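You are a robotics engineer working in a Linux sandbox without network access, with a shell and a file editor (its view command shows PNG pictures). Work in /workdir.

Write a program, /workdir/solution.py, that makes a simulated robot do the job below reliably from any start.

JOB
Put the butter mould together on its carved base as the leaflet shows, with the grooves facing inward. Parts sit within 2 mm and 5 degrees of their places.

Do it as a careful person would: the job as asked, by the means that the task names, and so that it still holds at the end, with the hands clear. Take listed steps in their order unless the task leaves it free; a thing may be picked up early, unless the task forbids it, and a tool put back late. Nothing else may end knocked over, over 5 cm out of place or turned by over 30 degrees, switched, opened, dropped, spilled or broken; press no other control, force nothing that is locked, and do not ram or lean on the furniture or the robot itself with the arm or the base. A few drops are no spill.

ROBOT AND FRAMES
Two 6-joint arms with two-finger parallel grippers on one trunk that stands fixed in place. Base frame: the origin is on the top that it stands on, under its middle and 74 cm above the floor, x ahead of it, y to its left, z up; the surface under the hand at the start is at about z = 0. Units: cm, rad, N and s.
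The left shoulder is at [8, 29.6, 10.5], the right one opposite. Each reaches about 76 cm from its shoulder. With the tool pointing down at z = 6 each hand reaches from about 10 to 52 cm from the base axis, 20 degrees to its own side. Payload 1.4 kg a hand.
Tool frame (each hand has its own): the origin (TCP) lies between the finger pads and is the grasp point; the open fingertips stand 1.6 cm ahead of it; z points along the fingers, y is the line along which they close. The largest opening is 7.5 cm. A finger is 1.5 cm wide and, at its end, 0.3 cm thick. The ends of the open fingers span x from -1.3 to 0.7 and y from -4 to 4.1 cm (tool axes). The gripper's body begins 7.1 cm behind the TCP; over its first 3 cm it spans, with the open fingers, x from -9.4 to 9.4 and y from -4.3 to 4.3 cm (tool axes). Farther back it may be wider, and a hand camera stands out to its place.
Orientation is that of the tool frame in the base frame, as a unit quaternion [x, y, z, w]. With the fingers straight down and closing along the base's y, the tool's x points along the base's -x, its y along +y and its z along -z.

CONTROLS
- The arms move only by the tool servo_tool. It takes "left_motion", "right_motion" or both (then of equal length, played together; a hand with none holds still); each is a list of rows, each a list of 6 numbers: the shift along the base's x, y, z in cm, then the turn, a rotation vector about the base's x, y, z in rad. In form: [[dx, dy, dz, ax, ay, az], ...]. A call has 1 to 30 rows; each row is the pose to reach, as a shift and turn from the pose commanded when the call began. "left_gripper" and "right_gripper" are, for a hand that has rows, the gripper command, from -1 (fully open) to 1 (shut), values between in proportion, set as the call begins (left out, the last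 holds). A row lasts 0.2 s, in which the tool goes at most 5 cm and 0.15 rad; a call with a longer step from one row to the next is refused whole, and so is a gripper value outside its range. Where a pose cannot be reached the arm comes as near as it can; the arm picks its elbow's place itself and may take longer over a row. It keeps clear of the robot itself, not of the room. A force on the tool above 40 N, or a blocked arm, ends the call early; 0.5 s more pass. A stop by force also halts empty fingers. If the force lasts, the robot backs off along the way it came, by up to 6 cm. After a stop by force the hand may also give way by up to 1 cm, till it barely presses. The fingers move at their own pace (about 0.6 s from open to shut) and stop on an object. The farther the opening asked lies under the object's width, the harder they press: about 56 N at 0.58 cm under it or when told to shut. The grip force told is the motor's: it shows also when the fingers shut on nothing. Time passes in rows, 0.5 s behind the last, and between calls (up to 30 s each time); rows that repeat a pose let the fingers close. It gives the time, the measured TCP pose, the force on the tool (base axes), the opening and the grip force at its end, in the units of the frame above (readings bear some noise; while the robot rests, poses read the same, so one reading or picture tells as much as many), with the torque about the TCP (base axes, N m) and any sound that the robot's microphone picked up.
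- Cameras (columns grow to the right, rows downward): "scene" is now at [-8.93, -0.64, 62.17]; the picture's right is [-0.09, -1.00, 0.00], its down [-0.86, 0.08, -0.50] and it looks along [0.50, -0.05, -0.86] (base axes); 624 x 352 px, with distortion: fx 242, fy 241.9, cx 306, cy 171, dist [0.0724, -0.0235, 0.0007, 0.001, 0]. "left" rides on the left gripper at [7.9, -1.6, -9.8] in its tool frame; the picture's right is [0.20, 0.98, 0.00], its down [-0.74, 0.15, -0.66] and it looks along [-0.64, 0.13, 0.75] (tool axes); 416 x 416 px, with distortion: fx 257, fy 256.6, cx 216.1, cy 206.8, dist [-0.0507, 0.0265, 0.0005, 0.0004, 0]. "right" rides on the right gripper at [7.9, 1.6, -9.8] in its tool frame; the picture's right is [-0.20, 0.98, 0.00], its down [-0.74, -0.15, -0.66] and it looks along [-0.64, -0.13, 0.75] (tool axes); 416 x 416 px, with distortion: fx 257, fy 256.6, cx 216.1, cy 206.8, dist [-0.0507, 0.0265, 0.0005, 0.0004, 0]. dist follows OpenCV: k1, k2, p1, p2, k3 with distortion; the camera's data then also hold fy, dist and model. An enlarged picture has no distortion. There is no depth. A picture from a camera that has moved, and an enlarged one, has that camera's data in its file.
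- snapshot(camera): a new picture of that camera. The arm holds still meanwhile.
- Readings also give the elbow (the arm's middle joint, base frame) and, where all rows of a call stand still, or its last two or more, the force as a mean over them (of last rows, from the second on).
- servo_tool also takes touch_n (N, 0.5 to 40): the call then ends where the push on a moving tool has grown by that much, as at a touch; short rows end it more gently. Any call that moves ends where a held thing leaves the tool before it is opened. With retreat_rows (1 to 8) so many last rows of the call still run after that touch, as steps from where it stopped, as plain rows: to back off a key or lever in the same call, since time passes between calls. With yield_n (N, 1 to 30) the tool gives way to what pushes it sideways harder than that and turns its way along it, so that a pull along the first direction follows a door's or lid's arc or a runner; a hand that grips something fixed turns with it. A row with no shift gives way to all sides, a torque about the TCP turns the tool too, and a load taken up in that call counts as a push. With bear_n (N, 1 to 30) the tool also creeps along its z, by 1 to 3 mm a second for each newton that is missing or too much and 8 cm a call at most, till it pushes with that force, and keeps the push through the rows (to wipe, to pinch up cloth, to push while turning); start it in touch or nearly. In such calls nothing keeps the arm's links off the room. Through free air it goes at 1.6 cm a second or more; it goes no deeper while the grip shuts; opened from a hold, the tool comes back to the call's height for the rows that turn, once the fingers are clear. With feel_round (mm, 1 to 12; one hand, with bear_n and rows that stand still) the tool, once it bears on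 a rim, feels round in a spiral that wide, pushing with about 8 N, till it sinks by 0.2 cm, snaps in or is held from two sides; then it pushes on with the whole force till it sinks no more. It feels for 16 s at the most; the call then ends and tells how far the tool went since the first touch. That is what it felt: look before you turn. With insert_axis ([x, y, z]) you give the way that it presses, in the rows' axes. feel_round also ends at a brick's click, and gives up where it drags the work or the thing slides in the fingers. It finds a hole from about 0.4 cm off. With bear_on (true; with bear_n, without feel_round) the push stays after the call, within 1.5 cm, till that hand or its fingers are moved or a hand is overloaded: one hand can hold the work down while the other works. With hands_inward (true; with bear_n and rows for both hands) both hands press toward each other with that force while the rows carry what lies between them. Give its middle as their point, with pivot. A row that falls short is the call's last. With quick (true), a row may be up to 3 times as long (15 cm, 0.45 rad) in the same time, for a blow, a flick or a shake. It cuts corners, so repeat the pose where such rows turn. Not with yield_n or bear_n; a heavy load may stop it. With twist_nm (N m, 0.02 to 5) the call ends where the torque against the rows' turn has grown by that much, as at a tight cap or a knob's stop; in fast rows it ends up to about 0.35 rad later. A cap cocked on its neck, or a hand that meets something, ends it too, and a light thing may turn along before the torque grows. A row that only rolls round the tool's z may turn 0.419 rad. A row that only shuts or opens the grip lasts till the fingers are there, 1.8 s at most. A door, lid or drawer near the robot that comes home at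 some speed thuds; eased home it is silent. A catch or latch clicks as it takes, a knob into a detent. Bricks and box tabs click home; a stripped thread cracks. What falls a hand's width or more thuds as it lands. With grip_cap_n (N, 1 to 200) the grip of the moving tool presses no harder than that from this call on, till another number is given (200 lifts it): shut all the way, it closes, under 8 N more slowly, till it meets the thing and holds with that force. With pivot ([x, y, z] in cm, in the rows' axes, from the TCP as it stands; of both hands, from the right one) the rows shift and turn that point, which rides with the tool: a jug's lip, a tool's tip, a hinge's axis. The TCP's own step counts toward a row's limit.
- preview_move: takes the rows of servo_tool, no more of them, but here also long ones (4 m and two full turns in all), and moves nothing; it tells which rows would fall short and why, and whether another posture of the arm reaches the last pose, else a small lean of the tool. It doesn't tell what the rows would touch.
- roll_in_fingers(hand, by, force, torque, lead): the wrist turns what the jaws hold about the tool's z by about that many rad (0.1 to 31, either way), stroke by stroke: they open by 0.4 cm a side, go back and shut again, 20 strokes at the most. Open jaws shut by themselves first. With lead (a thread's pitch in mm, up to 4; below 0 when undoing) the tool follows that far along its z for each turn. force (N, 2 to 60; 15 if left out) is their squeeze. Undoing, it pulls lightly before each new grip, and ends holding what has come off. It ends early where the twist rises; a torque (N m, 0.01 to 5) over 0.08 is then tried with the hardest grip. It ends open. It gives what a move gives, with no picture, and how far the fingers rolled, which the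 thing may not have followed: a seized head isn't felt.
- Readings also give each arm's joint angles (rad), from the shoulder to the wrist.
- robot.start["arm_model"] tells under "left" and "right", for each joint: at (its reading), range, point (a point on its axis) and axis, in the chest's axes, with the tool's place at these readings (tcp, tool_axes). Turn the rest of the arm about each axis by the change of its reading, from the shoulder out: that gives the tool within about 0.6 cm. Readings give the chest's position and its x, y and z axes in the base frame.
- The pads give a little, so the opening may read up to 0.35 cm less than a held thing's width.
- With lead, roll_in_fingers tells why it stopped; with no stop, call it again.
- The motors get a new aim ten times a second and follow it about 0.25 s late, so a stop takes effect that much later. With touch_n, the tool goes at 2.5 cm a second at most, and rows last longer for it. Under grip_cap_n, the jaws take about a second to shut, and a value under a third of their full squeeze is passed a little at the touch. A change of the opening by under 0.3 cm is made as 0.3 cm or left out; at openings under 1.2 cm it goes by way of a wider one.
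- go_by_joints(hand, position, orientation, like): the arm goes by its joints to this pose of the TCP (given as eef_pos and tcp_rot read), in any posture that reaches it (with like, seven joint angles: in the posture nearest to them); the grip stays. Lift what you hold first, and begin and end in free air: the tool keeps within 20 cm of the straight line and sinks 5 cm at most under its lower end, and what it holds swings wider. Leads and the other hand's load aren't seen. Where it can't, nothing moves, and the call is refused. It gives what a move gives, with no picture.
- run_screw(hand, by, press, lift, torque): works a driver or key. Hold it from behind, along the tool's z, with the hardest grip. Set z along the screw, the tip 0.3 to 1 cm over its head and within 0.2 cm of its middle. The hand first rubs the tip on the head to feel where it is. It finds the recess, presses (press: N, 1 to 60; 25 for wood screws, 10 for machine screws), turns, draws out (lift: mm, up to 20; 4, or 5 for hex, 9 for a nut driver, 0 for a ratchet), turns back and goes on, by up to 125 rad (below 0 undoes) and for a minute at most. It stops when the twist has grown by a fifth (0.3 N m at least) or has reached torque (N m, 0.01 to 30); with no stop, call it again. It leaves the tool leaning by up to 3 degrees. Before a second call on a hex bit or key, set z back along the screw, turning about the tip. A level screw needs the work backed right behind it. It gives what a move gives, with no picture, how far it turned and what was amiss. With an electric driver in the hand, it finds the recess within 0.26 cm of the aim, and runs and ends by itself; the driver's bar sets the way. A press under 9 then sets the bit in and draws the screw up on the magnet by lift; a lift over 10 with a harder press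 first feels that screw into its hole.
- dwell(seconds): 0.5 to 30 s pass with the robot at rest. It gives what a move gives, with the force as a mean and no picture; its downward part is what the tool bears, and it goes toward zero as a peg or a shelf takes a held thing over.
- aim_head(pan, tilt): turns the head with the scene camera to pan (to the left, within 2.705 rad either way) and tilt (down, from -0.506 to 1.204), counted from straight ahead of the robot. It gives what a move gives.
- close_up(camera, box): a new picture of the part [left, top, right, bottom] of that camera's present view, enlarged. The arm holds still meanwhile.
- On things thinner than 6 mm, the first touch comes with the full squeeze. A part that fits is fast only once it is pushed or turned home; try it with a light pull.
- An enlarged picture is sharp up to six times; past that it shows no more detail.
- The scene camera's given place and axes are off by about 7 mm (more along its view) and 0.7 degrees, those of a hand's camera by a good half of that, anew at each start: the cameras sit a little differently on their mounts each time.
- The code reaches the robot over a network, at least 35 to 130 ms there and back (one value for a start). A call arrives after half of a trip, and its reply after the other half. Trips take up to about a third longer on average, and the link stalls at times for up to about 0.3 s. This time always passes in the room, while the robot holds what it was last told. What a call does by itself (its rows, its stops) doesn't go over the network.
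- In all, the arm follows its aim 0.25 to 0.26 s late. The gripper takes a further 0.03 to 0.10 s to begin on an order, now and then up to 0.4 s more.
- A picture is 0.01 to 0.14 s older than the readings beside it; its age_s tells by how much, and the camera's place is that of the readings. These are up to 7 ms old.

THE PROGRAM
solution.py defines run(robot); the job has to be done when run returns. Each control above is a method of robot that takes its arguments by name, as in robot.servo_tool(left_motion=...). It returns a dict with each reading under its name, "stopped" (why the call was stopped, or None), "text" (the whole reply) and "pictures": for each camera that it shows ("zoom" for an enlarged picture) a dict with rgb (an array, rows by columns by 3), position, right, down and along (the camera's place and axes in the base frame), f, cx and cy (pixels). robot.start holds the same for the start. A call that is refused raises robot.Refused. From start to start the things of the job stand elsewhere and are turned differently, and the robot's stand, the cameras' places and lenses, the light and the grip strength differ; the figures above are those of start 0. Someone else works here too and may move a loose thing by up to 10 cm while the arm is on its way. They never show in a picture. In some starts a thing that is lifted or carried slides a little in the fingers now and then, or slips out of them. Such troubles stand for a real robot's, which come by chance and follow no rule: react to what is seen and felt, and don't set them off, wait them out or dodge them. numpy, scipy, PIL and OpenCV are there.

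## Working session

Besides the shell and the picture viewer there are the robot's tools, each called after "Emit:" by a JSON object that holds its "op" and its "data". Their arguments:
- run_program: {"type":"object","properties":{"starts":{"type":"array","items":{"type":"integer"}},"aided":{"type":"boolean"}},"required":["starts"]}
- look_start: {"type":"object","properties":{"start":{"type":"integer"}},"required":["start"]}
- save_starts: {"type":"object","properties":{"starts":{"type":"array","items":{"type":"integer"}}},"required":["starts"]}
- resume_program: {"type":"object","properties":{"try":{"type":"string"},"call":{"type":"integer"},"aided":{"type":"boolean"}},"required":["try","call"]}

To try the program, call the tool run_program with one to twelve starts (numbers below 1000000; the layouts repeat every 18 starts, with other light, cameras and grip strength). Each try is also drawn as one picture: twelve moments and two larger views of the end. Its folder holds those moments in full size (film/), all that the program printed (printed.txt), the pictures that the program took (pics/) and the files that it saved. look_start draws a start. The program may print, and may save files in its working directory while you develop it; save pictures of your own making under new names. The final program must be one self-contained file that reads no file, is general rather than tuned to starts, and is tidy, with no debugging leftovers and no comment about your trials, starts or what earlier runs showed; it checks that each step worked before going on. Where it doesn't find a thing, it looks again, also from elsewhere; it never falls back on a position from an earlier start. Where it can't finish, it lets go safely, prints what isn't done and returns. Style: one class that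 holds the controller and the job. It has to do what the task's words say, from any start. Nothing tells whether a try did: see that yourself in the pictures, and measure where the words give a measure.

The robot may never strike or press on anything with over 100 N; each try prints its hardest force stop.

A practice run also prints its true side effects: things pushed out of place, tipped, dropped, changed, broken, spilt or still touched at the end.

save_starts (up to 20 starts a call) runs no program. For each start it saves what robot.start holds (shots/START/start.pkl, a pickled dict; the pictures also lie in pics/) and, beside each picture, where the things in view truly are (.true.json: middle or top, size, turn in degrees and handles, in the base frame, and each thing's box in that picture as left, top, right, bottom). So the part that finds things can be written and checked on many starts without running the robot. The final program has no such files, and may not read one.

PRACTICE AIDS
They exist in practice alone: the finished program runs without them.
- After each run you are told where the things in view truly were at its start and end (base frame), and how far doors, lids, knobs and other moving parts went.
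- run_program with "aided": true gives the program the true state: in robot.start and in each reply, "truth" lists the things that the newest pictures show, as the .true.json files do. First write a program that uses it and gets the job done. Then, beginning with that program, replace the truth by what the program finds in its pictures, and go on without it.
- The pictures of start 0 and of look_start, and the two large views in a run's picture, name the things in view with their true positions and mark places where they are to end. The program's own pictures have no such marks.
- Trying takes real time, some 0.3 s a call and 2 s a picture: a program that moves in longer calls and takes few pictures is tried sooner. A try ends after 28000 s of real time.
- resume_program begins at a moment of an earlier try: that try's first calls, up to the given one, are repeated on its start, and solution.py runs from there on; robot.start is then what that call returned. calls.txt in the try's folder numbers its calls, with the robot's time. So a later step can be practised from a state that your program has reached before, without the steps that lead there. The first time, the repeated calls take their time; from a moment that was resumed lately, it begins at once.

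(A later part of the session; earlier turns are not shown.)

```bash
cd /workdir && cat src/a_math.py src/b_shapes.py src/c_vision.py
```

```text
"""Assembles the butter mould in the leaflet's order: sides, end boards, ties, plunger.

Lengths are in cm, angles in rad, poses are 4 x 4 matrices. The parts are found by fitting
their known shapes to the pictures, and the same fit tells where each hand truly is.
"""
import itertools
from types import SimpleNamespace as Record

import cv2
import numpy as np
from scipy.optimize import least_squares
from scipy.sparse.csgraph import dijkstra
from scipy.spatial.transform import Rotation

DEG = np.pi / 180
X, Y, Z = np.eye(3)


# ---------------------------------------------------------------- poses

def turn(vector):
    return cv2.Rodrigues(np.asarray(vector, float))[0]


def turn_of(rotation):
    return Rotation.from_matrix(rotation).as_rotvec()


def pose(place=(0, 0, 0), rotation=None):
    out = np.eye(4)
    out[:3, 3] = place
    if rotation is not None:
        out[:3, :3] = rotation
    return out


def flat_pose(x, y, z, yaw):
    return pose((x, y, z), turn(Z * yaw))


def swing(point, vector):
    """The motion that turns by the rotation vector about the point."""
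    return pose(point, turn(vector)) @ pose(-np.asarray(point, float))


def inverse(frame):
    return np.linalg.inv(frame)


def carry(frame, points):
    return np.asarray(points, float) @ frame[:3, :3].T + frame[:3, 3]


def nudge(frame, step):
    """The frame, shifted by step[:3] and turned about its own origin by step[3:], in base axes."""
    return pose(frame[:3, 3] + step[:3], turn(step[3:]) @ frame[:3, :3])


def gap(goal, frame):
    """The step that nudges frame onto goal."""
    return np.r_[goal[:3, 3] - frame[:3, 3], turn_of(goal[:3, :3] @ frame[:3, :3].T)]


def blend(first, second, share):
    return nudge(first, gap(second, first) * share)


def lifted(frame, height):
    return pose(Z * height) @ frame


def lever(arm):
    """The matrix that turns a step of a body into the step of its point at that offset."""
    out = np.eye(6)
    out[:3, 3:] = np.cross(arm, np.eye(3))
    return out


def norm(v):
    return float(np.linalg.norm(v))


def unit(v):
    return v / (np.linalg.norm(v, axis=-1, keepdims=True) + 1e-12)


# ---------------------------------------------------------------- shapes

def mirrored(boxes, axis):
    """The boxes (x0, x1, y0, y1, z0, z1) together with their mirror images along the axis."""
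    flipped = [list(box) for box in boxes]
    for box in flipped:
        box[2 * axis:2 * axis + 2] = -box[2 * axis + 1], -box[2 * axis]
    return boxes + flipped


def creases(boxes):
    """The straight edges of a union of boxes, as pairs of end points."""
    cuts = [np.unique(boxes[:, :, axis].round(4)) for axis in range(3)]
    middles = np.stack(np.meshgrid(*[(c[1:] + c[:-1]) / 2 for c in cuts], indexing="ij"), -1)[..., None, :]
    filled = np.pad(((middles > boxes[:, 0]) & (middles < boxes[:, 1])).all(-1).any(-1), 1)
    edges = []
    for a, b, c in ((0, 1, 2), (1, 2, 0), (2, 0, 1)):
        cells = filled.transpose(a, b, c).astype(int)
        code = cells[:, :-1, :-1] + 2 * cells[:, 1:, :-1] + 4 * cells[:, :-1, 1:] + 8 * cells[:, 1:, 1:]
        code[np.isin(code, (3, 5, 10, 12, 15))] = 0
        for j, k in zip(*np.nonzero(code.any(0))):
            ends = np.flatnonzero(np.diff(code[:, j, k]))
            for i0, i1 in zip(ends, ends[1:]):
                if code[i0 + 1, j, k]:
                    edge = np.zeros((2, 3))
                    edge[:, a], edge[:, b], edge[:, c] = (cuts[a][i0], cuts[a][i1]), cuts[b][j], cuts[c][k]
                    edges.append(edge)
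    return np.array(edges)


def corners(box):
    return np.array(list(itertools.product(*box.T)))


def shape(boxes, posts=()):
    """A solid of boxes and upright round posts (radius, z0, z1)."""
    sharp = np.array(boxes, float).reshape(-1, 3, 2).transpose(0, 2, 1)
    solid = np.array(list(sharp) + [[(-r, -r, z0), (r, r, z1)] for r, z0, z1 in posts])
    ring = np.array([turn(Z * a) @ X for a in np.arange(10) * np.pi / 5])
    hulls = [corners(box) for box in sharp]
    hulls += [np.r_[ring * r + Z * z0, ring * r + Z * z1] for r, z0, z1 in posts]
    bounds = np.array([solid[:, 0].min(0), solid[:, 1].max(0)])
    return Record(boxes=solid, sharp=len(sharp), edges=creases(sharp), hulls=hulls, bounds=bounds)


def block(frame, *boxes):
    return Record(pose=frame, shape=shape(boxes))


SHAPES = {
    "base": shape([(-9.8, 9.8, -6.4, 6.4, 0, 1.4), (-9.8, 9.8, -2.92, 2.92, 0, 2.2)]
                  + mirrored([(-9.8, 9.8, 4.48, 6.4, 0, 2.2)], 1) + mirrored([(8.08, 9.8, -6.4, 6.4, 0, 2.2)], 0)),
    "side": shape([(-8, 8, -0.7, 0.18, 0, 5.8), (-6.8, 6.8, -0.7, 0.18, 0, 6.2), (-5.32, 5.32, -0.7, 0.7, 0, 6.2)]
                  + mirrored([(6.28, 6.8, -0.7, 0.7, 0, 6.2), (6.28, 8, -0.7, 0.7, 0, 5.8)], 0)),
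    "board": shape([(-0.4, 0.4, -3.45, 3.45, 0, 5.4)]),
    "tie": shape([(-0.55, 0.55, -4.85, 4.85, 1.55, 2.6)] + mirrored([(-0.55, 0.55, 4.46, 4.85, 0, 2.6)], 1)),
    "plunger": shape([(-5.32, 5.32, -2.92, 2.92, 0, 1.25)], [(0.9, 1.25, 5.6), (1.5, 5.6, 8.4)]),
}


# ---------------------------------------------------------------- pictures

GAMMA = 2.2
TABLE_TINT = np.array([-0.02, 0.3])


def ramp(value, low, high):
    return np.clip((value - low) / (high - low), 0, 1)


def camera_pose(picture):
    axes = np.array([picture["right"], picture["down"], picture["along"]]).T
    return pose(picture["position"], Rotation.from_matrix(axes).as_matrix())


def chroma(rgb, blur):
    smooth = cv2.GaussianBlur(rgb.astype(np.float32), (0, 0), blur) + 4
    return np.log(smooth[..., 0] / smooth[..., 1]), np.log(smooth[..., 1] / smooth[..., 2])


def table_tint(rgb, tint):
    """The chroma of the green table top in this picture, sought from a first guess."""
    samples = np.dstack(chroma(rgb, 2))[::4, ::4][rgb[::4, ::4, 1] > 40]
    samples = samples[samples[:, 1] - samples[:, 0] > 0.18]
    for radius in (0.2, 0.12, 0.08):
        close = samples[np.linalg.norm(samples - tint, axis=1) < radius]
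        if len(close) > 300:
            tint = np.median(close, 0)
    return tint


def make_view(picture, carrier, mount, tint):
    """A picture, ready for fitting. Its camera rides on carrier; tint is the table's chroma."""
    rgb = picture["rgb"].astype(np.float32)
    red, yellow = chroma(rgb, 0.8)
    red, yellow = red - tint[0], yellow - tint[1]
    wood = ramp(red + 0.25 * np.clip(yellow, 0, 0.6), 0.17, 0.33) * ramp(yellow, -0.04, 0.06)
    grey = cv2.GaussianBlur(yellow, (0, 0), 1.2) < -0.09
    linear = (rgb / 255) ** GAMMA
    warmth = linear[..., 0] - np.exp(GAMMA * tint[0]) * linear[..., 1]
    layers = np.dstack([linear.mean(2), warmth, wood, grey]).astype(np.float32)
    return Record(rgb=picture["rgb"], layers=layers, wood=wood, grey=grey, red=red, yellow=yellow,
                  carrier=carrier, mount=mount, size=np.array(rgb.shape[1::-1]),
                  focal=np.array([picture["f"], picture.get("fy", picture["f"])]),
                  centre=np.array([picture["cx"], picture["cy"]]),
                  lens=np.array(picture.get("dist", np.zeros(5)), float))


def eye(view):
    return view.carrier.pose @ view.mount


def project(view, points, frame=None):
    """Pixels and depths of points that are given in the base frame."""
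    frame = eye(view) if frame is None else frame
    local = (points - frame[:3, 3]) @ frame[:3, :3]
    flat = local[..., :2] / np.maximum(local[..., 2:], 0.5)
    if view.lens.any():
        k1, k2, p1, p2, k3 = view.lens
        x, y = flat[..., 0], flat[..., 1]
        r2 = np.minimum(x * x + y * y, 3.0)
        scale = 1 + r2 * (k1 + r2 * (k2 + r2 * k3))
        flat = np.stack([x * scale + 2 * p1 * x * y + p2 * (r2 + 2 * x * x),
                         y * scale + 2 * p2 * x * y + p1 * (r2 + 2 * y * y)], -1)
    return flat * view.focal + view.centre, local[..., 2]


def sight_lines(view, pixels):
    """Base-frame directions through the pixels, scaled to a depth of one."""
    flat = (np.asarray(pixels, float) - view.centre) / view.focal
    if view.lens.any():
        flat = cv2.undistortPoints(flat.reshape(-1, 1, 2), np.eye(3), view.lens).reshape(flat.shape)
    return np.concatenate([flat, np.ones(flat.shape[:-1] + (1,))], -1) @ eye(view)[:3, :3].T


def ground_point(view, pixels, height):
    origin, lines = eye(view)[:3, 3], sight_lines(view, pixels)
    return origin + lines * ((height - origin[2]) / np.minimum(lines[..., 2:], -0.05))


def in_frame(view, pixels, margin=0):
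    return ((pixels > margin) & (pixels < view.size - 1 - margin)).all(-1)


def silhouette(view, things, scale=1.0):
    mask = np.zeros(np.round(view.size[::-1] * scale).astype(int), np.uint8)
    frame = eye(view)
    for thing in things:
        for hull in thing.shape.hulls:
            pixels, depth = project(view, carry(thing.pose, hull), frame)
            if depth.min() > 1:
                spots = np.clip(((pixels + 0.5) * scale - 0.5) * 8, -3e4, 3e4).round().astype(np.int32)
                cv2.fillConvexPoly(mask, cv2.convexHull(spots), 1, cv2.LINE_8, 3)
    return mask


def veil(view, things, only=False):
    """Marks as hidden what lies within the things' silhouettes and looks like neither wood nor table.

    Grey counts as hidden too, unless only these things can stand in the way: then it is a pale background.
    """
    dark = view.layers[..., 0] < 0.35 * np.median(view.layers[..., 0])
    foreign = (view.wood < 0.5) & (dark | (np.hypot(view.red, view.yellow) > 0.14))
    inside = cv2.dilate(silhouette(view, things), np.ones((7, 7))) > 0
    pale = view.grey & ~inside & ~dark & only
    view.grey = view.grey | (cv2.morphologyEx((inside & foreign).astype(np.uint8), cv2.MORPH_OPEN, np.ones((3, 3))) > 0)
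    view.layers[..., 3] = view.grey - 2.0 * pale
    return view


def cast(origin, lines, things, shrink=0.0):
    """For each line: the depth at which it first meets a thing (or infinity), and a label of the face (or -1)."""
    depth, label = np.full(len(lines), np.inf), np.full(len(lines), -1)
    for index, thing in enumerate(things):
        rotation, boxes = thing.pose[:3, :3], thing.shape.boxes
        start, ways = (origin - thing.pose[:3, 3]) @ rotation, lines @ rotation
        ways = np.where(np.abs(ways) < 1e-9, 1e-9, ways)
        low, high = (thing.shape.bounds[:, None] - start) / ways
        near = np.flatnonzero(np.minimum(low, high).max(1) < np.maximum(low, high).min(1))
        if not len(near):
            continue
        ways = ways[near]
        low, high = (boxes[:, 0] + shrink - start) / ways[:, None], (boxes[:, 1] - shrink - start) / ways[:, None]
        for post in range(thing.shape.sharp, len(boxes)):
            square = (ways[:, :2] ** 2).sum(1)
            middle = -ways[:, :2] @ start[:2] / square
            half = np.maximum(middle ** 2 + ((boxes[post, 1, 0] - shrink) ** 2 - start[:2] @ start[:2]) / square, 0) ** 0.5
            low[:, post, :2], high[:, post, :2] = (middle - half)[:, None], (middle + half)[:, None]
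        entries = np.minimum(low, high)
        entry = entries.max(2)
        entry = np.where((entry < np.maximum(low, high).min(2)) & (entry > 0), entry, np.inf)
        first, rows = entry.argmin(1), np.arange(len(near))
        axis = entries[rows, first].argmax(1)
        level = boxes[first, (ways[rows, axis] < 0).astype(int), axis]
        face = np.where(first < thing.shape.sharp, axis + 3 * np.round(level * 20 + 1000).astype(int), first)
        closer = entry[rows, first] < depth[near]
        depth[near[closer]], label[near[closer]] = entry[rows, first][closer], index * 10000 + face[closer]
    return depth, label


def edges_from(origin, thing):
    """The thing's creases, and the lines where its round posts turn away from the origin."""
    place = carry(inverse(thing.pose), origin)
    edges = list(thing.shape.edges)
    for low, high in thing.shape.boxes[thing.shape.sharp:]:
        angle = np.arccos(min(high[0] / norm(place[:2]), 1))
        for side in (angle, -angle):
            foot = turn(Z * side) @ unit(place * (1, 1, 0)) * high[0]
            edges.append([foot + Z * (low[2] + 0.4), foot + Z * (high[2] - 0.4)])
    return np.array(edges)


def outline(view, things, spacing, only=None):
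    """Points along the visible edges of the things (or of only one), with what lies to either side of them."""
    frame = eye(view)
    local, points, ways, owners, lines = [], [], [], [], []
    for index, thing in enumerate(things):
        if only is not None and thing is not only:
            continue
        edges = edges_from(frame[:3, 3], thing)
        pixels, depth = project(view, carry(thing.pose, edges), frame)
        length = np.linalg.norm(pixels[:, 1] - pixels[:, 0], axis=1)
        counts = np.where(depth.max(1) > 2, np.clip(length / spacing, np.minimum(length / 4, 4), 150), 0).astype(int)
        line = np.repeat(np.arange(len(edges)), counts)
        share = (np.arange(len(line)) - (np.cumsum(counts) - counts)[line] + 1) / (counts[line] + 1)
        span = edges[line, 1] - edges[line, 0]
        local.append(edges[line, 0] + span * share[:, None])
        points.append(carry(thing.pose, local[-1]))
        ways.append(unit(span) @ thing.pose[:3, :3].T)
        owners.append(np.full(len(line), index))
        lines.append(line)
    local, points, ways, owners, lines = map(np.concatenate, (local, points, ways, owners, lines))
    pixels, depth = project(view, points, frame)
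    keep = np.flatnonzero(in_frame(view, pixels, 4) & (depth > 2))
    keep = keep[cast(frame[:3, 3], points[keep] - frame[:3, 3], things, 0.003)[0] > 0.999]
    local, points, ways, owners, lines, pixels = (a[keep] for a in (local, points, ways, owners, lines, pixels))
    along = unit(project(view, points + 0.01 * ways, frame)[0] - pixels)
    across = along[:, ::-1] * [1, -1]
    probes = pixels[:, None] + across[:, None] * np.array([-6, -3, -0.6, 0.6, 3, 6])[:, None]
    label = np.zeros((0, 6), int)
    if len(pixels):
        label = cast(frame[:3, 3], sight_lines(view, probes.reshape(-1, 2)), things)[1].reshape(-1, 6)
    rim = (label[:, 1:3] < 0).all(1).astype(int) - (label[:, 3:5] < 0).all(1)
    wide = (label[:, 1] == label[:, 2]) & (label[:, 3] == label[:, 4])
    alone = wide & (label[:, 0] == label[:, 2]) & (label[:, 3] == label[:, 5])
    usable = (label[:, 2] != label[:, 3]) & ((rim != 0) | wide)
    bias = np.where(alone, 0.15, np.where(rim != 0, 0.9, 0.4))
    bias = np.hypot(bias, np.where(points[:, 2] < 0.12, 0.1, 0.025) * view.focal[0] / depth[keep])
    return Record(view=view, local=local[usable], owners=owners[usable], lines=lines[usable], pixels=pixels[usable],
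                  along=along[usable], across=across[usable], rim=rim[usable], bias=bias[usable])


def find_edges(marks, reach):
    """Adds to each outline point the three clearest edges within reach pixels across it."""
    step = 0.5 if reach < 7 else 1.0
    offsets = np.arange(-reach - 3, reach + 3.01, step)
    slides = np.linspace(-3, 3, 5)
    grid = (marks.pixels[:, None, None] + marks.across[:, None, None] * offsets[:, None]
            + marks.along[:, None, None] * slides[:, None, None]).reshape(len(marks.pixels), -1, 2).astype(np.float32)
    profile = cv2.remap(marks.view.layers, grid[..., 0], grid[..., 1], cv2.INTER_LINEAR,
                        borderMode=cv2.BORDER_REPLICATE).reshape(len(grid), len(slides), -1, 4).mean(1)
    light, warmth, wood, grey = (np.ascontiguousarray(profile[..., k]) for k in range(4))
    taps = np.arange(-3, 3.01, step)
    slope = taps * np.exp(-taps ** 2 / 1.6)
    slope = (slope / slope[slope > 0].sum())[None].astype(np.float32)
    box = np.full((1, len(taps)), 1 / len(taps), np.float32)
    level = GAMMA * (cv2.filter2D(light, -1, box) ** (1 / GAMMA) + 0.06) ** GAMMA
    woody, hidden = cv2.filter2D(wood, -1, box), cv2.filter2D(np.maximum(grey, 0), -1, box) > 0.12
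    rim, brightening = marks.rim[:, None], cv2.filter2D(light, -1, slope)
    outward = np.where(cv2.filter2D(grey, -1, box) < -0.12, -brightening, 2 * cv2.filter2D(warmth, -1, slope))
    change = np.where(rim != 0, rim * outward, np.abs(brightening))
    trust = np.where(rim != 0, ramp(rim * cv2.filter2D(wood, -1, slope), 0.03, 0.25), ramp(woody, 0.4, 0.7))
    inner = np.abs(offsets[1:-1]) <= reach
    left, mid, right = change[:, :-2], change[:, 1:-1], change[:, 2:]
    strength = ramp(mid / level[:, 1:-1], 0.02, 0.16) * trust[:, 1:-1]
    strength *= (mid > left) & (mid >= right) & inner & ~hidden[:, 1:-1]
    place = offsets[1:-1] + step * 0.5 * (right - left) / np.maximum(2 * mid - left - right, 1e-6)
    best = np.argsort(-strength, 1)[:, :3]
    marks.strength = np.take_along_axis(strength, best, 1)
    marks.offsets = np.where(marks.strength > 0, np.take_along_axis(place, best, 1), 1e3)
    middle = len(offsets) // 2
    marks.open = ~hidden[:, middle] & (level[:, middle] > 0.3 * np.median(level))
    return marks


# ---------------------------------------------------------------- fitting

def link(child, parent, expected, spread, about=(0, 0, 0), axes=None):
    """The belief that child sits at expected in parent's frame (in the base frame, for None).

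    spread is a 6 x 6 covariance or six standard deviations, for shifts of the child's point about
    and turns round it. It counts in the given axes of the parent's frame.
    """
    spread = np.asarray(spread, float)
    weight = np.diag(1 / spread) if spread.ndim == 1 else np.linalg.inv(np.linalg.cholesky(spread))
    if axes is not None:
        weight = weight @ np.kron(np.eye(2), axes.T)
    return Record(child=child, parent=parent, expected=expected, weight=weight @ lever(expected[:3, :3] @ about))


def link_terms(links, slots):
    size = 6 * len(slots)
    matrix, vector = np.eye(size) * 1e-6, np.zeros(size)
    for bond in links:
        parent = np.eye(4) if bond.parent is None else bond.parent.pose
        goal = parent @ bond.expected
        weight = bond.weight @ np.kron(np.eye(2), parent[:3, :3].T)
        slope = np.zeros((6, size))
        if id(bond.child) in slots:
            slope[:, slots[id(bond.child)]] = weight
        if id(bond.parent) in slots:
            slope[:, slots[id(bond.parent)]] = -weight @ lever(goal[:3, 3] - parent[:3, 3])
        error = weight @ gap(bond.child.pose, goal)
        matrix += slope.T @ slope
        vector -= slope.T @ error
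        bond.strain = norm(error)
    return matrix, vector


def edge_terms(marks, things, slots, slack):
    """Normal equations of one picture; edges more than about slack pixels off count little."""
    view, frame = marks.view, eye(marks.view)
    frames = np.array([thing.pose for thing in things])[marks.owners]
    points = np.einsum("nij,nj->ni", frames[:, :3, :3], marks.local) + frames[:, :3, 3]
    pixels, depth = project(view, points, frame)
    misses = marks.offsets - ((pixels - marks.pixels) * marks.across).sum(1)[:, None]
    merit = marks.strength / (1 + (misses / slack) ** 2) ** 2
    rows, pick = np.arange(len(points)), merit.argmax(1)
    marks.miss, marks.merit = misses[rows, pick], merit[rows, pick]
    marks.met = marks.open & (marks.merit > 0.03) & (np.abs(marks.miss) < 1 + 2 * marks.bias)
    across = marks.across * view.focal
    flat = ((points - frame[:3, 3]) @ frame[:3, :2]) / depth[:, None]
    push = np.c_[across, -(across * flat).sum(1)] / depth[:, None] @ frame[:3, :3].T
    slope = np.zeros((len(points), 6 * len(slots)))
    for index, thing in enumerate(things):
        own = marks.owners == index
        if id(thing) in slots and own.any():
            slope[own, slots[id(thing)]] = np.c_[push[own], np.cross(points[own] - thing.pose[:3, 3], push[own])]
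    if id(view.carrier) in slots:
        slope[:, slots[id(view.carrier)]] -= np.c_[push, np.cross(points - view.carrier.pose[:3, 3], push)]
    _, group, members = np.unique(marks.owners * 1000 + marks.lines, return_inverse=True, return_counts=True)
    scatter = np.where(marks.rim != 0, 0.08, 0.3) * slack ** 2 + 0.1
    weight = marks.merit / (scatter + 0.5 * marks.bias ** 2 * members[group])
    return slope.T @ (slope * weight[:, None]), slope.T @ (weight * np.where(weight > 0, marks.miss, 0))


def turn_to_match(view, things, held, limit):
    """Turns the camera's carrier by up to limit, till the things' silhouettes lie best on the wood in the picture."""
    scale = 0.25
    pad = int(limit * view.focal[0] * scale) + 1
    canvas = Record(**{**vars(view), "centre": view.centre + pad / scale, "size": view.size + 2 * pad / scale})
    evidence = np.where(view.grey | (silhouette(view, held) > 0), 0, 2 * view.wood - 1).astype(np.float32)
    evidence = cv2.resize(evidence, None, fx=scale, fy=scale, interpolation=cv2.INTER_AREA)
    score = cv2.matchTemplate(silhouette(canvas, things, scale).astype(np.float32), evidence, cv2.TM_CCORR)
    shifts = np.dstack(np.meshgrid(*(np.arange(n) - pad for n in score.shape[::-1])))
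    score -= 0.1 * np.abs(score).max() * (shifts ** 2).sum(2) / pad ** 2
    x, y = shifts.reshape(-1, 2)[score.argmax()] / scale / view.focal
    frame = eye(view)
    view.carrier.pose = swing(frame[:3, 3], frame[:3, :3] @ (-y, x, 0)) @ view.carrier.pose


def fit(views, things, links, reaches, spacing=7):
    """Moves the links' children (things and camera carriers) till the things' edges meet the pictures'."""
    slots = {id(bond.child): slice(6 * k, 6 * k + 6) for k, bond in enumerate(links)}
    for reach in reaches:
        only = links[0].child if len(links) == 1 else None
        found = [outline(view, things, spacing, only) for view in views if things]
        found = [find_edges(marks, reach) for marks in found if len(marks.pixels)]
        for slack in (0.7 * reach, 0.5 * reach, 0.35 * reach, 0.35 * reach):
            matrix, vector = link_terms(links, slots)
            for marks in found:
                more, pull = edge_terms(marks, things, slots, max(slack, 0.8))
                matrix, vector = matrix + more, vector + pull
            step = np.linalg.solve(matrix, vector)
            for bond in links:
                bond.child.pose = nudge(bond.child.pose, step[slots[id(bond.child)]])
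    return Record(found=found, things=things, links=links, covariance=np.linalg.inv(matrix))


def support(result, things, views=None):
    """How many of the things' outline points lie open in the views, and the share that met an edge."""
    chosen = np.array([any(other is thing for thing in things) for other in result.things])
    seen, weight, met = 0, 1e-9, 0.0
    for marks in result.found:
        if views is None or any(marks.view is view for view in views):
            weights = (chosen[marks.owners] & marks.open) / (0.5 + marks.bias ** 2)
            seen, weight, met = seen + np.count_nonzero(weights), weight + weights.sum(), met + weights @ marks.met
    return seen, met / weight


def doubted(result, thing, least_share, views=None):
    seen, share = support(result, [thing], views)
    return seen > 12 and share < least_share


def refind(views, things, part, trials, spread, about, reaches=(9, 5, 3, 2)):
    """Fits the part alone from each trial pose, and leaves it where it meets the most edges. Gives its support."""
    outcomes = []
    for trial in trials:
        part.pose = trial
        bond = link(part, None, trial, spread, about, trial[:3, :3])
        outcomes.append((*support(fit(views, things, [bond], reaches, 5), [part]), part.pose))
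    seen, share, part.pose = max(outcomes, key=lambda outcome: outcome[0] * (outcome[1] - 0.6))
    return seen, share
```

```bash
cd /workdir && cat src/d_arm.py src/e_room.py src/f_parts.py src/g_hand.py src/h_grips.py
```

```text
# ---------------------------------------------------------------- arms

SHOULDERS = {"left": (6, 30, 10.5), "right": (6, -30, 10.5)}
LOW = np.array([-2.55, -1.536, -1.536, -1.536, -1.536, -2.06])
HIGH = np.array([2.55, 2.06, 1.483, 1.536, 1.536, 2.06])
AXES = [2, 1, 1, 1, 2, 0]
OFFSETS = [(0, 0, 0), (2, 0, 0), (0, 0, 26.4), (24.5, 0, 6), (7.4, 0, 0), (0, 0, 0)]
FLANGE = pose((16.63, 0, -4.4), [[0, 0, 1], [0, 1, 0], [-1, 0, 0]])
DOWN = np.diag([-1.0, 1.0, -1.0])
SWEEP = np.array([40, 40, 35, 20, 18, 9])
FULL_OPENING = 7.5
TIP = np.array([0.1, 0, 1.3])
FINGER = np.array([(-4.55, 0.11, -3.5), (-0.59, -0.09, 1.2), (0.76, -0.09, 1.2),
                   (0.76, 0.2, 1.2), (0.75, 0.67, -1.41), (0.8, 1.7, -4.0)])
FOOT = shape([(-5, 3.3, -10.3, 10.3, -10.5, -9), (-5, 5, -5, 5, -10.5, 4)])
LIMBS = {1: shape([(-4, 4, -4.5, 4.5, -3, 31)]),
         2: shape([(-4, 8, -4, 4, -4, 9.5), (6, 26, -3.2, 3.2, 2.8, 9.2)]),
         3: shape([(-3.5, 11, -3.7, 3.7, -3.5, 8)]),
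         6: shape([(-7.6, -1.2, -3.2, 3.2, -19, -10), (-9.4, 0.8, -4.3, 4.3, -10, -5.6),
                   (0, 10.2, -3.3, 3.3, -12.4, -9.2)])}
PAWS = shape([(-5, 0.8, -5.5, 5.5, -5.6, 1.4)])


def chain(root, angles):
    """The frames of an arm's six links and of its tool, for any number of postures."""
    frames, frame = [], root
    for axis, offset, angle in zip(AXES, OFFSETS, np.moveaxis(np.asarray(angles, float), -1, 0)):
        joint = np.tile(pose(offset), angle.shape + (1, 1))
        a, b = (axis + 1) % 3, (axis + 2) % 3
        joint[..., a, a] = joint[..., b, b] = np.cos(angle)
        joint[..., b, a], joint[..., a, b] = np.sin(angle), -np.sin(angle)
        frame = frame @ joint
        frames.append(frame)
    return np.stack(frames + [frame @ FLANGE], -3)


def posture(root, tools):
    """The joint angles that bring the tool to the poses; NaN where the arm is too short."""
    wrist = inverse(root) @ tools @ inverse(FLANGE)
    x, y, z = np.moveaxis(wrist[..., :3, 3], -1, 0)
    yaw = np.arctan2(y, x)
    cos, sin = np.cos(yaw)[..., None], np.sin(yaw)[..., None]
    outward = cos * wrist[..., 0, :3] + sin * wrist[..., 1, :3]
    sideways = cos * wrist[..., 1, :3] - sin * wrist[..., 0, :3]
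    pitch = np.arctan2(-wrist[..., 2, 0], outward[..., 0])
    reach, rise = np.hypot(x, y) - 2 - 7.4 * np.cos(pitch), z + 7.4 * np.sin(pitch)
    span = np.hypot(reach, rise)
    with np.errstate(invalid="ignore"):
        upper = np.arctan2(rise, reach) + np.arccos((26.4 ** 2 + span ** 2 - 24.5 ** 2 - 6 ** 2) / (52.8 * span))
    fore = np.arctan2(6, 24.5) - np.arctan2(rise - 26.4 * np.sin(upper), reach - 26.4 * np.cos(upper))
    return np.stack([yaw, np.pi / 2 - upper, fore + upper - np.pi / 2, pitch - fore,
                     np.arcsin(np.clip(sideways[..., 0], -1, 1)),
                     np.arctan2(-sideways[..., 2], sideways[..., 1])], -1)


def leeway(angles):
    """How far the postures stay from the joints' limits and from a stretched elbow."""
    free = np.minimum(angles - LOW, HIGH - angles).min(-1)
    return np.nan_to_num(np.minimum(free, (angles[..., 2] + 1.2) / 2), nan=-1.0)


def balls(solid, margin):
    """Spheres (x, y, z, radius) that fill the solid's boxes and mark their corners."""
    out = []
    for box in solid.boxes:
        radius = (box[1] - box[0]).min() / 2
        counts = np.ceil((box[1] - box[0]) / max(2 * radius, 1.5) + 0.5).astype(int)
        lines = [np.unique(np.linspace(a + radius, b - radius, n).round(3)) for a, b, n in zip(*box, counts)]
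        out += [(*centre, radius + margin) for centre in itertools.product(*lines)]
        out += [(*corner, margin / 2) for corner in corners(box)]
    return np.array(out)


def finger_balls(opening):
    levels = [(TIP[2], -0.65, 0.3, 0.02), (0.5, -1.2, 0.42, 0.1), (-0.4, -2, 0.55, 0.2), (-1.4, -2.8, 0.75, 0.3),
              (-2.7, -3.9, 1.25, 0.4), (-4, -5, 1.8, 0.5), (-5.6, -9.3, 2.3, 0.5)]
    out = []
    for (z, back, thickness, margin), side in itertools.product(levels, (1, -1)):
        for x in np.linspace(back, 0.8, min(5, int(2.5 - back))):
            out.append((x, side * (opening / 2 + thickness), z, margin))
            if z > -2:
                out.append((x, side * opening / 2, z, min(margin, 0.15)))
    return np.array(out)


LIMB_BALLS = {index: balls(solid, 1.0) for index, solid in LIMBS.items()}


def box_distance(points, boxes):
    beyond = np.maximum(boxes[..., 0, :] - points, points - boxes[..., 1, :])
    return np.sqrt((np.maximum(beyond, 0) ** 2).sum(-1)) + np.minimum(beyond.max(-1), 0)


def clearance(frames, spheres, things, floor=-np.inf):
    """For each frame, the free distance (up to 5 cm) between the spheres that it carries and the things."""
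    points = spheres[:, :3] @ frames[:, :3, :3].transpose(0, 2, 1) + frames[:, None, :3, 3]
    radii = spheres[:, 3]
    least = np.minimum((points[..., 2] - radii).min(1) - floor, 5.0)
    middle = spheres[:, :3].mean(0)
    extent = (np.linalg.norm(spheres[:, :3] - middle, axis=1) + radii).max()
    middles = frames[:, :3, :3] @ middle + frames[:, :3, 3]
    for thing in things:
        into = inverse(thing.pose)
        near = np.flatnonzero(box_distance(carry(into, middles), thing.shape.bounds) - extent < least)
        if len(near):
            local = carry(into, points[near])
            free = box_distance(local, thing.shape.bounds) - radii
            rows, columns = np.nonzero(free < least[near, None])
            free[rows, columns] = box_distance(local[rows, columns, None], thing.shape.boxes).min(1) - radii[columns]
            least[near] = np.minimum(least[near], free.min(1))
    return least


# ---------------------------------------------------------------- the room

CELL = 0.5
MAP_CORNER = np.array([-30.0, -90.0])
MAP_SIZE = (300, 360)
POLE = [block(np.eye(4), (-5, 4.5, -4.8, 4.8, 0, 9)),
        block(pose((0, 0, 5), turn(Y * -0.3)), (-3.5, 3.5, -3.5, 3.5, 0, 70))]


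def map_layers(view, robot):
    """Seen from above: where the picture shows the table, something pale, the floor, or anything else."""
    cells = np.stack(np.meshgrid(*map(np.arange, MAP_SIZE), [0]), -1)[:, :, 0] * CELL + np.r_[MAP_CORNER, 0]
    pixels, depth = project(view, cells)
    shown = cv2.dilate(silhouette(view, robot), np.ones((7, 7))) == 0
    table = np.hypot(view.red, view.yellow) < 0.11
    pale = ~table & (view.red < 0.25) & (view.yellow < 0)
    floor = view.red - view.yellow > 0.36
    classes = np.dstack([table, pale, floor, ~table]) & shown[..., None]
    pixels = pixels.astype(np.float32)
    layers = cv2.remap(classes.astype(np.float32), pixels[..., 0], pixels[..., 1], cv2.INTER_LINEAR)
    return (layers > 0.5) & (depth > 20)[..., None]


def cell_place(cells):
    return np.asarray(cells, float) * CELL + MAP_CORNER


def disc(radius):
    size = 2 * round(radius / CELL) + 1
    return cv2.getStructuringElement(cv2.MORPH_ELLIPSE, (size, size))


def table_outline(layers):
    """The table's corners, in map cells."""
    table = cv2.morphologyEx(layers[..., 0].astype(np.uint8), cv2.MORPH_OPEN, disc(1))
    _, labels, stats, _ = cv2.connectedComponentsWithStats(table)
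    large = 1 + np.flatnonzero(stats[1:, cv2.CC_STAT_AREA] * CELL ** 2 > 40)
    if not len(large):
        raise RuntimeError("the table is not in view")
    return cv2.approxPolyDP(cv2.convexHull(cv2.findNonZero(np.isin(labels, large).astype(np.uint8))), 4, True)[:, 0]


def find_walls(layers, rim):
    """A wall stands on each edge of the table behind which there is something pale and no floor."""
    walls = []
    for start, end in zip(rim, np.roll(rim, -1, 0)):
        along = unit(end - start)
        outward = np.array([along[1], -along[0]])
        probes = (np.linspace(start, end, 60) + outward * 3 / CELL).astype(int)
        probes = probes[((probes >= 0) & (probes < MAP_SIZE)).all(1)]
        _, pale, floor, _ = layers[probes[:, 1], probes[:, 0]].sum(0) * norm(end - start) * CELL / 60
        if pale > 10 and floor < 0.1 * pale:
            frame = flat_pose(*cell_place((start + end) / 2), 0, np.arctan2(outward[1], outward[0]))
            walls.append(block(frame, (-1.5, 50, -100, 100, -50, 150)))
    return walls


def find_leaflet(layers, inside):
    """The leaflet, from its foot: a straight pale edge of 42 cm with table before and beside it."""
    pale = layers[..., 1] & (cv2.erode(inside, disc(4)) > 0)
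    evidence = pale.astype(np.float32) - layers[..., 0]
    x, y = np.meshgrid(*[np.arange(-48, 49) * CELL] * 2)
    best = (0, None)
    for yaw in np.arange(-180, 180, 2) * DEG:
        along, behind = x * np.cos(yaw) + y * np.sin(yaw), y * np.cos(yaw) - x * np.sin(yaw)
        face = (np.abs(along) < 21) & (behind > 0) & (behind < 1.5)
        around = (np.abs(along) < 23) & (behind > -1.5) & (behind < np.where(np.abs(along) < 21, 0, 1))
        pattern = np.where(face, 1 / face.sum(), -0.3 * around / around.sum()).astype(np.float32)
        _, score, _, cell = cv2.minMaxLoc(cv2.matchTemplate(evidence, pattern, cv2.TM_CCORR))
        if score > best[0]:
            best = (score, flat_pose(*cell_place(np.add(cell, 48)), 0, yaw))
    if best[0] < 0.7:
        return []
    return [block(best[1] @ pose(rotation=turn(X * -27 * DEG)), (-22, 22, -1, 25, -12, 31))]


# ---------------------------------------------------------------- finding parts

RESTS = {"base": [(0, 0, 0)],
         "side": [(0, 0, 0), (90, 0, 0), (-90, 0, 0)],
         "board": [(0, 0, 0), (0, 90, 0), (90, 0, 0)],
         "tie": [(0, 0, 0), (0, 90, 0), (0, 180, 0)],
         "plunger": [(0, 0, 0), (101, 0, 0), (0, 118, 0)]}


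def vertices(kind):
    return np.concatenate(SHAPES[kind].hulls)


def middle_of(part):
    return carry(part.pose, part.shape.bounds.mean(0))


def on_table(kind, rotation, place):
    """The pose in which the part stands on the table, so turned, with its middle over the place."""
    middle = rotation @ SHAPES[kind].bounds.mean(0)
    return pose((place[0] - middle[0], place[1] - middle[1], -(vertices(kind) @ rotation[2]).min()), rotation)


def new_part(kind, frame):
    return Record(kind=kind, shape=SHAPES[kind], pose=frame, rest=frame, on_base=False, seat=None, in_hand=None, tries=0)


def loaded_base(riders):
    """The shape of the base with these parts in their seats."""
    boxes = [np.sort(carry(part.seat, box), 0) for part in riders for box in part.shape.boxes[:part.shape.sharp]]
    return shape(np.array(list(SHAPES["base"].boxes) + boxes).transpose(0, 2, 1)) if riders else SHAPES["base"]


def levelled(frame, rest):
    """The rotation of the rest pose, turned about the vertical to match the frame."""
    return turn(Z * gap(frame, rest)[5]) @ rest[:3, :3]


def table_link(part, shift, angle, rise=0.02):
    return link(part, None, part.rest, (shift, shift, rise, 0.004, 0.004, angle), part.shape.bounds.mean(0))


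def wood_left(view, known):
    """Where the picture shows wood or brass that the known things don't account for."""
    covered = cv2.dilate(silhouette(view, known), np.ones((5, 5))) > 0
    return cv2.morphologyEx(((view.wood > 0.5) & ~covered).astype(np.uint8), cv2.MORPH_OPEN, np.ones((2, 2)))


def patches(view, mask, least_area):
    """The patches of the mask that cover at least that many square cm; scale is in pixels per cm."""
    joined = cv2.morphologyEx(mask.astype(np.uint8), cv2.MORPH_CLOSE, np.ones((5, 5)))
    count, labels, stats, middles = cv2.connectedComponentsWithStats(joined)
    out = []
    for label in range(1, count):
        left, top, width, height, area = stats[label]
        place = ground_point(view, middles[label], 2)
        scale = view.focal[0] / max(project(view, place)[1], 1)
        if area > least_area * scale ** 2:
            out.append(Record(place=place, box=np.array([left, top, left + width, top + height]), scale=scale,
                              mask=labels == label, area=area / scale ** 2))
    return out


def guesses(view, patch, kind, solid, rest, known):
    """The two poses in which a part of this kind, resting that way, covers the patch best."""
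    scale = min(1.0, 5 / patch.scale)
    size = tuple(np.round(view.size * scale).astype(int))
    bare = np.where((silhouette(view, known) > 0) | view.grey, 0, 1 - view.wood)
    layers = cv2.resize(np.dstack([patch.mask, bare]).astype(np.float32), size, interpolation=cv2.INTER_AREA)
    left, top, right, bottom = (patch.box * scale).astype(int) + (0, 0, 80, 80)
    layers = np.pad(layers, ((40, 40), (40, 40), (0, 0)))[top:bottom, left:right]
    found = []
    for yaw in np.arange(0, 180 if solid is SHAPES[kind] and rest == (0, 0, 0) else 360, 7.5):
        part = Record(shape=solid, pose=on_table(kind, turn(Z * yaw * DEG) @ turn(np.array(rest) * DEG), patch.place))
        mask = silhouette(view, [part], scale)
        x, y, width, height = cv2.boundingRect(mask)
        if not width or width + 4 > layers.shape[1] or height + 4 > layers.shape[0]:
            continue
        mask = np.pad(mask[y:y + height, x:x + width], 2)
        ring = cv2.dilate(mask, np.ones((5, 5))) - mask
        pattern = np.dstack([mask / mask.sum(), 0.5 * ring / ring.sum() - mask / mask.sum()]).astype(np.float32)
        _, score, _, corner = cv2.minMaxLoc(cv2.matchTemplate(layers, pattern, cv2.TM_CCORR))
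        shift = (np.add(corner, (left - 38, top - 38)) - (x, y)) / scale
        middle = middle_of(part)
        place = ground_point(view, project(view, middle)[0] + shift, middle[2])
        found.append((score, yaw, on_table(kind, part.pose[:3, :3], place)))
    found = sorted((entry for entry in found if entry[0] > 0.5), key=lambda entry: -entry[0])
    others = [entry for entry in found if 20 < (entry[1] - found[0][1]) % 180 < 160 and entry[0] > 0.85 * found[0][0]]
    return [entry[2] for entry in found[:1] + others[:1]]


def spot(view, patch, sought, known):
    """The part whose edges and outline match the patch best, or None. sought gives the shape of each kind."""
    best, most = None, 3.0
    unexplained = ~view.grey & (silhouette(view, known) == 0)
    for kind, rest in [(kind, rest) for kind in sought for rest in RESTS[kind]]:
        flips = (0, np.pi) if kind == "side" or sought[kind] is not SHAPES[kind] else (0,)
        for frame, angle in itertools.product(guesses(view, patch, kind, sought[kind], rest, known), flips):
            middle = carry(frame, sought[kind].bounds.mean(0))
            part = new_part(kind, swing(middle, Z * angle) @ frame)
            part.shape = sought[kind]
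            result = fit([view], known + [part], [table_link(part, 1, 0.2, 0.6)], (8, 5, 3, 2), 4)
            seen, part.share = support(result, [part])
            inside = (cv2.erode(silhouette(view, [part]), np.ones((3, 3))) > 0) & unexplained
            if not inside.any() or part.share < 0.5:
                continue
            brass = np.median((view.yellow - view.red)[inside]) > 0
            merit = seen * (part.share - 0.5) * 4 / patch.scale + (5 * view.wood[inside] - 4).sum() / patch.scale ** 2 / 2
            merit *= (1.0 if rest == (0, 0, 0) else 0.85) * (1.0 if brass == (kind == "tie") else 0.5)
            if merit > most:
                place = ground_point(view, project(view, middle_of(part))[0], middle[2])
                part.pose = part.rest = on_table(kind, levelled(part.pose, part.rest), place)
                best, most = part, merit
    return best


# ---------------------------------------------------------------- hand cameras

def finger_outline(opening):
    """Points on the rims of both fingers, and the way along the rim that has the finger on its right."""
    shares = (np.linspace(0.08, 0.8, 14), np.linspace(0.3, 0.7, 3), [0.5], np.linspace(0.1, 0.85, 8),
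              np.linspace(0.2, 0.8, 8))
    spans = np.diff(FINGER, axis=0)
    points = np.array([start + span * s for start, span, own in zip(FINGER, spans, shares) for s in own])
    ways = np.repeat(spans, [len(own) for own in shares], 0)
    points = points + Y * opening / 2
    return np.r_[points, points * (1, -1, 1)], np.r_[ways, ways * (-1, 1, -1)]


def hand_shape(opening):
    finger = np.r_[FINGER, corners(np.array([(-9.3, 0, -7), (0.8, 2.3, -5.6)]))] + Y * opening / 2
    return Record(hulls=[finger, finger * (1, -1, 1), corners(np.array([(-9.4, -5, -9), (1, 5, -6)]))])


def true_mount(picture, mount, opening):
    """Where a hand's camera truly sits, from the dark fingers in its picture; and the share of rim that fits."""
    view = make_view(picture, Record(pose=np.eye(4)), mount, TABLE_TINT)
    light = cv2.GaussianBlur(view.layers[..., 0], (0, 0), 0.5)
    points, ways = finger_outline(opening)
    spread, step = np.repeat([0.4, 0.005], 3), np.zeros(6)
    taps = np.arange(-3, 3.01, 0.5)
    slope = (taps * np.exp(-taps ** 2 / 1.6) / 1.55)[None]
    rows = np.arange(len(points))
    for reach in (18, 12, 7, 4, 2.5, 2):
        pixels = project(view, points, nudge(mount, step * spread))[0]
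        across = unit(project(view, points + 0.01 * ways, nudge(mount, step * spread))[0] - pixels)[:, ::-1] * (1, -1)
        offsets = np.arange(-reach - 3, reach + 3.01, 0.5)
        grid = (pixels[:, None] + across[:, None] * offsets[:, None]).astype(np.float32)
        profile = cv2.remap(light, grid[..., 0], grid[..., 1], cv2.INTER_LINEAR, borderMode=cv2.BORDER_REPLICATE)
        rise = cv2.filter2D(profile, -1, slope)
        contrast = (rise / (cv2.blur(profile, (13, 1)) + 0.004))[:, 6:-6]
        near = contrast.argmax(1)[:, None] + np.arange(3, 10)
        weights = np.maximum(rise[rows[:, None], near], 1e-6) ** 4
        edges = pixels + across * ((weights * offsets[near]).sum(1) / weights.sum(1))[:, None]
        clear = ramp(contrast.max(1), 0.1, 0.4)

        def misses(guess):
            return ((project(view, points, nudge(mount, guess * spread))[0] - edges) * across).sum(1)

        step = least_squares(lambda guess: np.r_[np.arctan(misses(guess) / (0.3 * reach)) * clear * 1.5, guess], step).x
    return nudge(mount, step * spread), float(np.mean((np.abs(misses(step)) < 0.8) & (clear > 0.5)))


# ---------------------------------------------------------------- grips and seats

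PAD = TIP - Z * 0.5
SPARE = 2.0
HOVER = 3.5
RIM = 7.6
HOLDS = {"base": [(Y, 5.84, (0, 0, z), 0) for z in (2.1, 2.3)],
         "side": [(Y, 1.4, (x, 0, 5), abs(x) / 3.5) for x in (-3.5, 0, 3.5)]
         + [(Z, 6.2, (x, 0, 3.1), 2) for x in (-4, 4)],
         "board": [(X, 0.8, (0, y, 4.4), abs(y) / 1.5) for y in (-1.5, 0, 1.5)]
         + [(Z, 5.4, (0, y, 2.7), 2) for y in (-2.3, 2.3)] + [(Y, 6.9, (0, 0, 4.2), 4)],
         "tie": [(X, 1.1, (0, 0, z), 0) for z in (2.2, 2.4, 2.6)] + [(X, 1.1, (0, y, 1.9), 1) for y in (-3.8, 0, 3.8)]
         + [(Z, 1.2, (0, y, 2), 2) for y in (-3, 0, 3)],
         "plunger": [(turn(Z * a * DEG) @ X, 3.0, (0, 0, 7.1), 0) for a in range(0, 180, 20)]
         + [(Z, 1.25, (x, y, 0.62), 3) for x in (-4.4, 4.4) for y in (-2, 2)]}
SEATS = {"side": [flat_pose(0, -3.7, 1.4, 0), flat_pose(0, 3.7, 1.4, np.pi)],
         "board": [pose((5.8, 0, 2.2)), pose((-5.8, 0, 2.2))],
         "tie": [pose((7.4, 0, 5.8)), pose((-7.4, 0, 5.8))],
         "plunger": [pose((0, 0, 2.2))]}
DEPTHS = {"base": 1.5, "side": 0.8, "board": 5.4, "tie": 1.4, "plunger": 5.4}
TIPPED = {"side": Y * 90 * DEG, "board": X * 90 * DEG, "tie": X * 90 * DEG, "plunger": X * 101 * DEG}
TWISTS = (0, 20, -20, 40, -40, 55, -55)
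HALF_TURN = flat_pose(0, 0, 0, np.pi)


def opening_for(width):
    return np.minimum(width + np.where(width < 5, SPARE, 1.15), FULL_OPENING)


def sunk(frames, thin, half):
    """The tool poses, shifted across a flat part till the fingertips are all but level with its far face."""
    tips = finger_balls(0)
    tips = tips[tips[:, 2] > 0]
    down = np.sign(frames[:, :3, 2] @ thin + 1e-6)[:, None] * thin
    return np.array([pose(way * (half - 0.05 - (carry(frame, tips[:, :3]) @ way + tips[:, 3]).max())) @ frame
                     for frame, way in zip(frames, down)])


def grips_of(kind):
    """Tool poses in the part's frame, from all round each hold (closing axis, width, pads' place, cost)."""
    tools, widths, costs = [], [], []
    part = Record(pose=np.eye(4), shape=SHAPES[kind])
    pad = np.array([(x, 0, z, 1) for x in np.linspace(-0.55, 0.7, 6) for z in TIP[2] - np.arange(0.05, 1.2, 0.1)])
    size = part.shape.bounds[1] - part.shape.bounds[0]
    for closing, width, place, cost in HOLDS[kind]:
        ways = [turn(closing * a * DEG) @ (Y if closing[2] else Z) for a in np.arange(0, 360, 7.5)]
        frames = np.array([pose(place, np.c_[np.cross(y, z), y, z]) @ pose(-PAD)
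                           for z in ways for y in (closing, -closing)])
        if size.min() < 2 and not closing[size.argmin()]:
            frames = sunk(frames, np.eye(3)[size.argmin()], size.min() / 2)
        spheres = np.r_[LIMB_BALLS[6], finger_balls(opening_for(width))]
        touching = (box_distance((pad @ frames.transpose(0, 2, 1))[..., None, :3], part.shape.boxes).min(2) < 0).mean(1)
        usable = (clearance(frames, spheres, [part]) > 0) & (touching > (0.27 if cost < 2 else 0.15))
        tools += list(frames[usable])
        widths += [width] * usable.sum()
        costs += list(cost + 0.5 * (1 - touching[usable]))
    tools = np.array(tools)
    return Record(tools=tools, pads=(tools @ pose(PAD))[:, :3, 3], widths=np.array(widths), costs=np.array(costs))


GRIPS = {kind: grips_of(kind) for kind in HOLDS}


def present_grip(part):
    return Record(tools=inverse(part.in_hand)[None], widths=np.array([part.width]), costs=np.zeros(1))


def backed_off(tools, distance):
    """The tool poses, drawn back and up in the plane of the fingers."""
    closing = tools[..., :3, 1]
    out = tools.copy()
    out[..., :3, 3] += distance * unit(Z - tools[..., :3, 2] - closing[..., 2:] * closing)
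    return out


def alike(kind, frame):
    """The poses in which a part looks the same."""
    return [frame] if kind in ("base", "side") else [frame, frame @ HALF_TURN]


def nearest(kind, seat, frame):
    return min(alike(kind, seat), key=lambda same: norm(gap(frame, same)[3:]))


def misfit(kind, frame, seat):
    """How far a part is seen from the seat, where 1 is the limit. Heights are seen less exactly than places."""
    middle = pose(SHAPES[kind].bounds.mean(0))
    error = gap(frame @ middle, nearest(kind, seat, frame) @ middle)
    return max(abs(error[0]) / 0.2, abs(error[1]) / 0.3, abs(error[2]) / 0.5, norm(error[3:]) / (5 * DEG))
```

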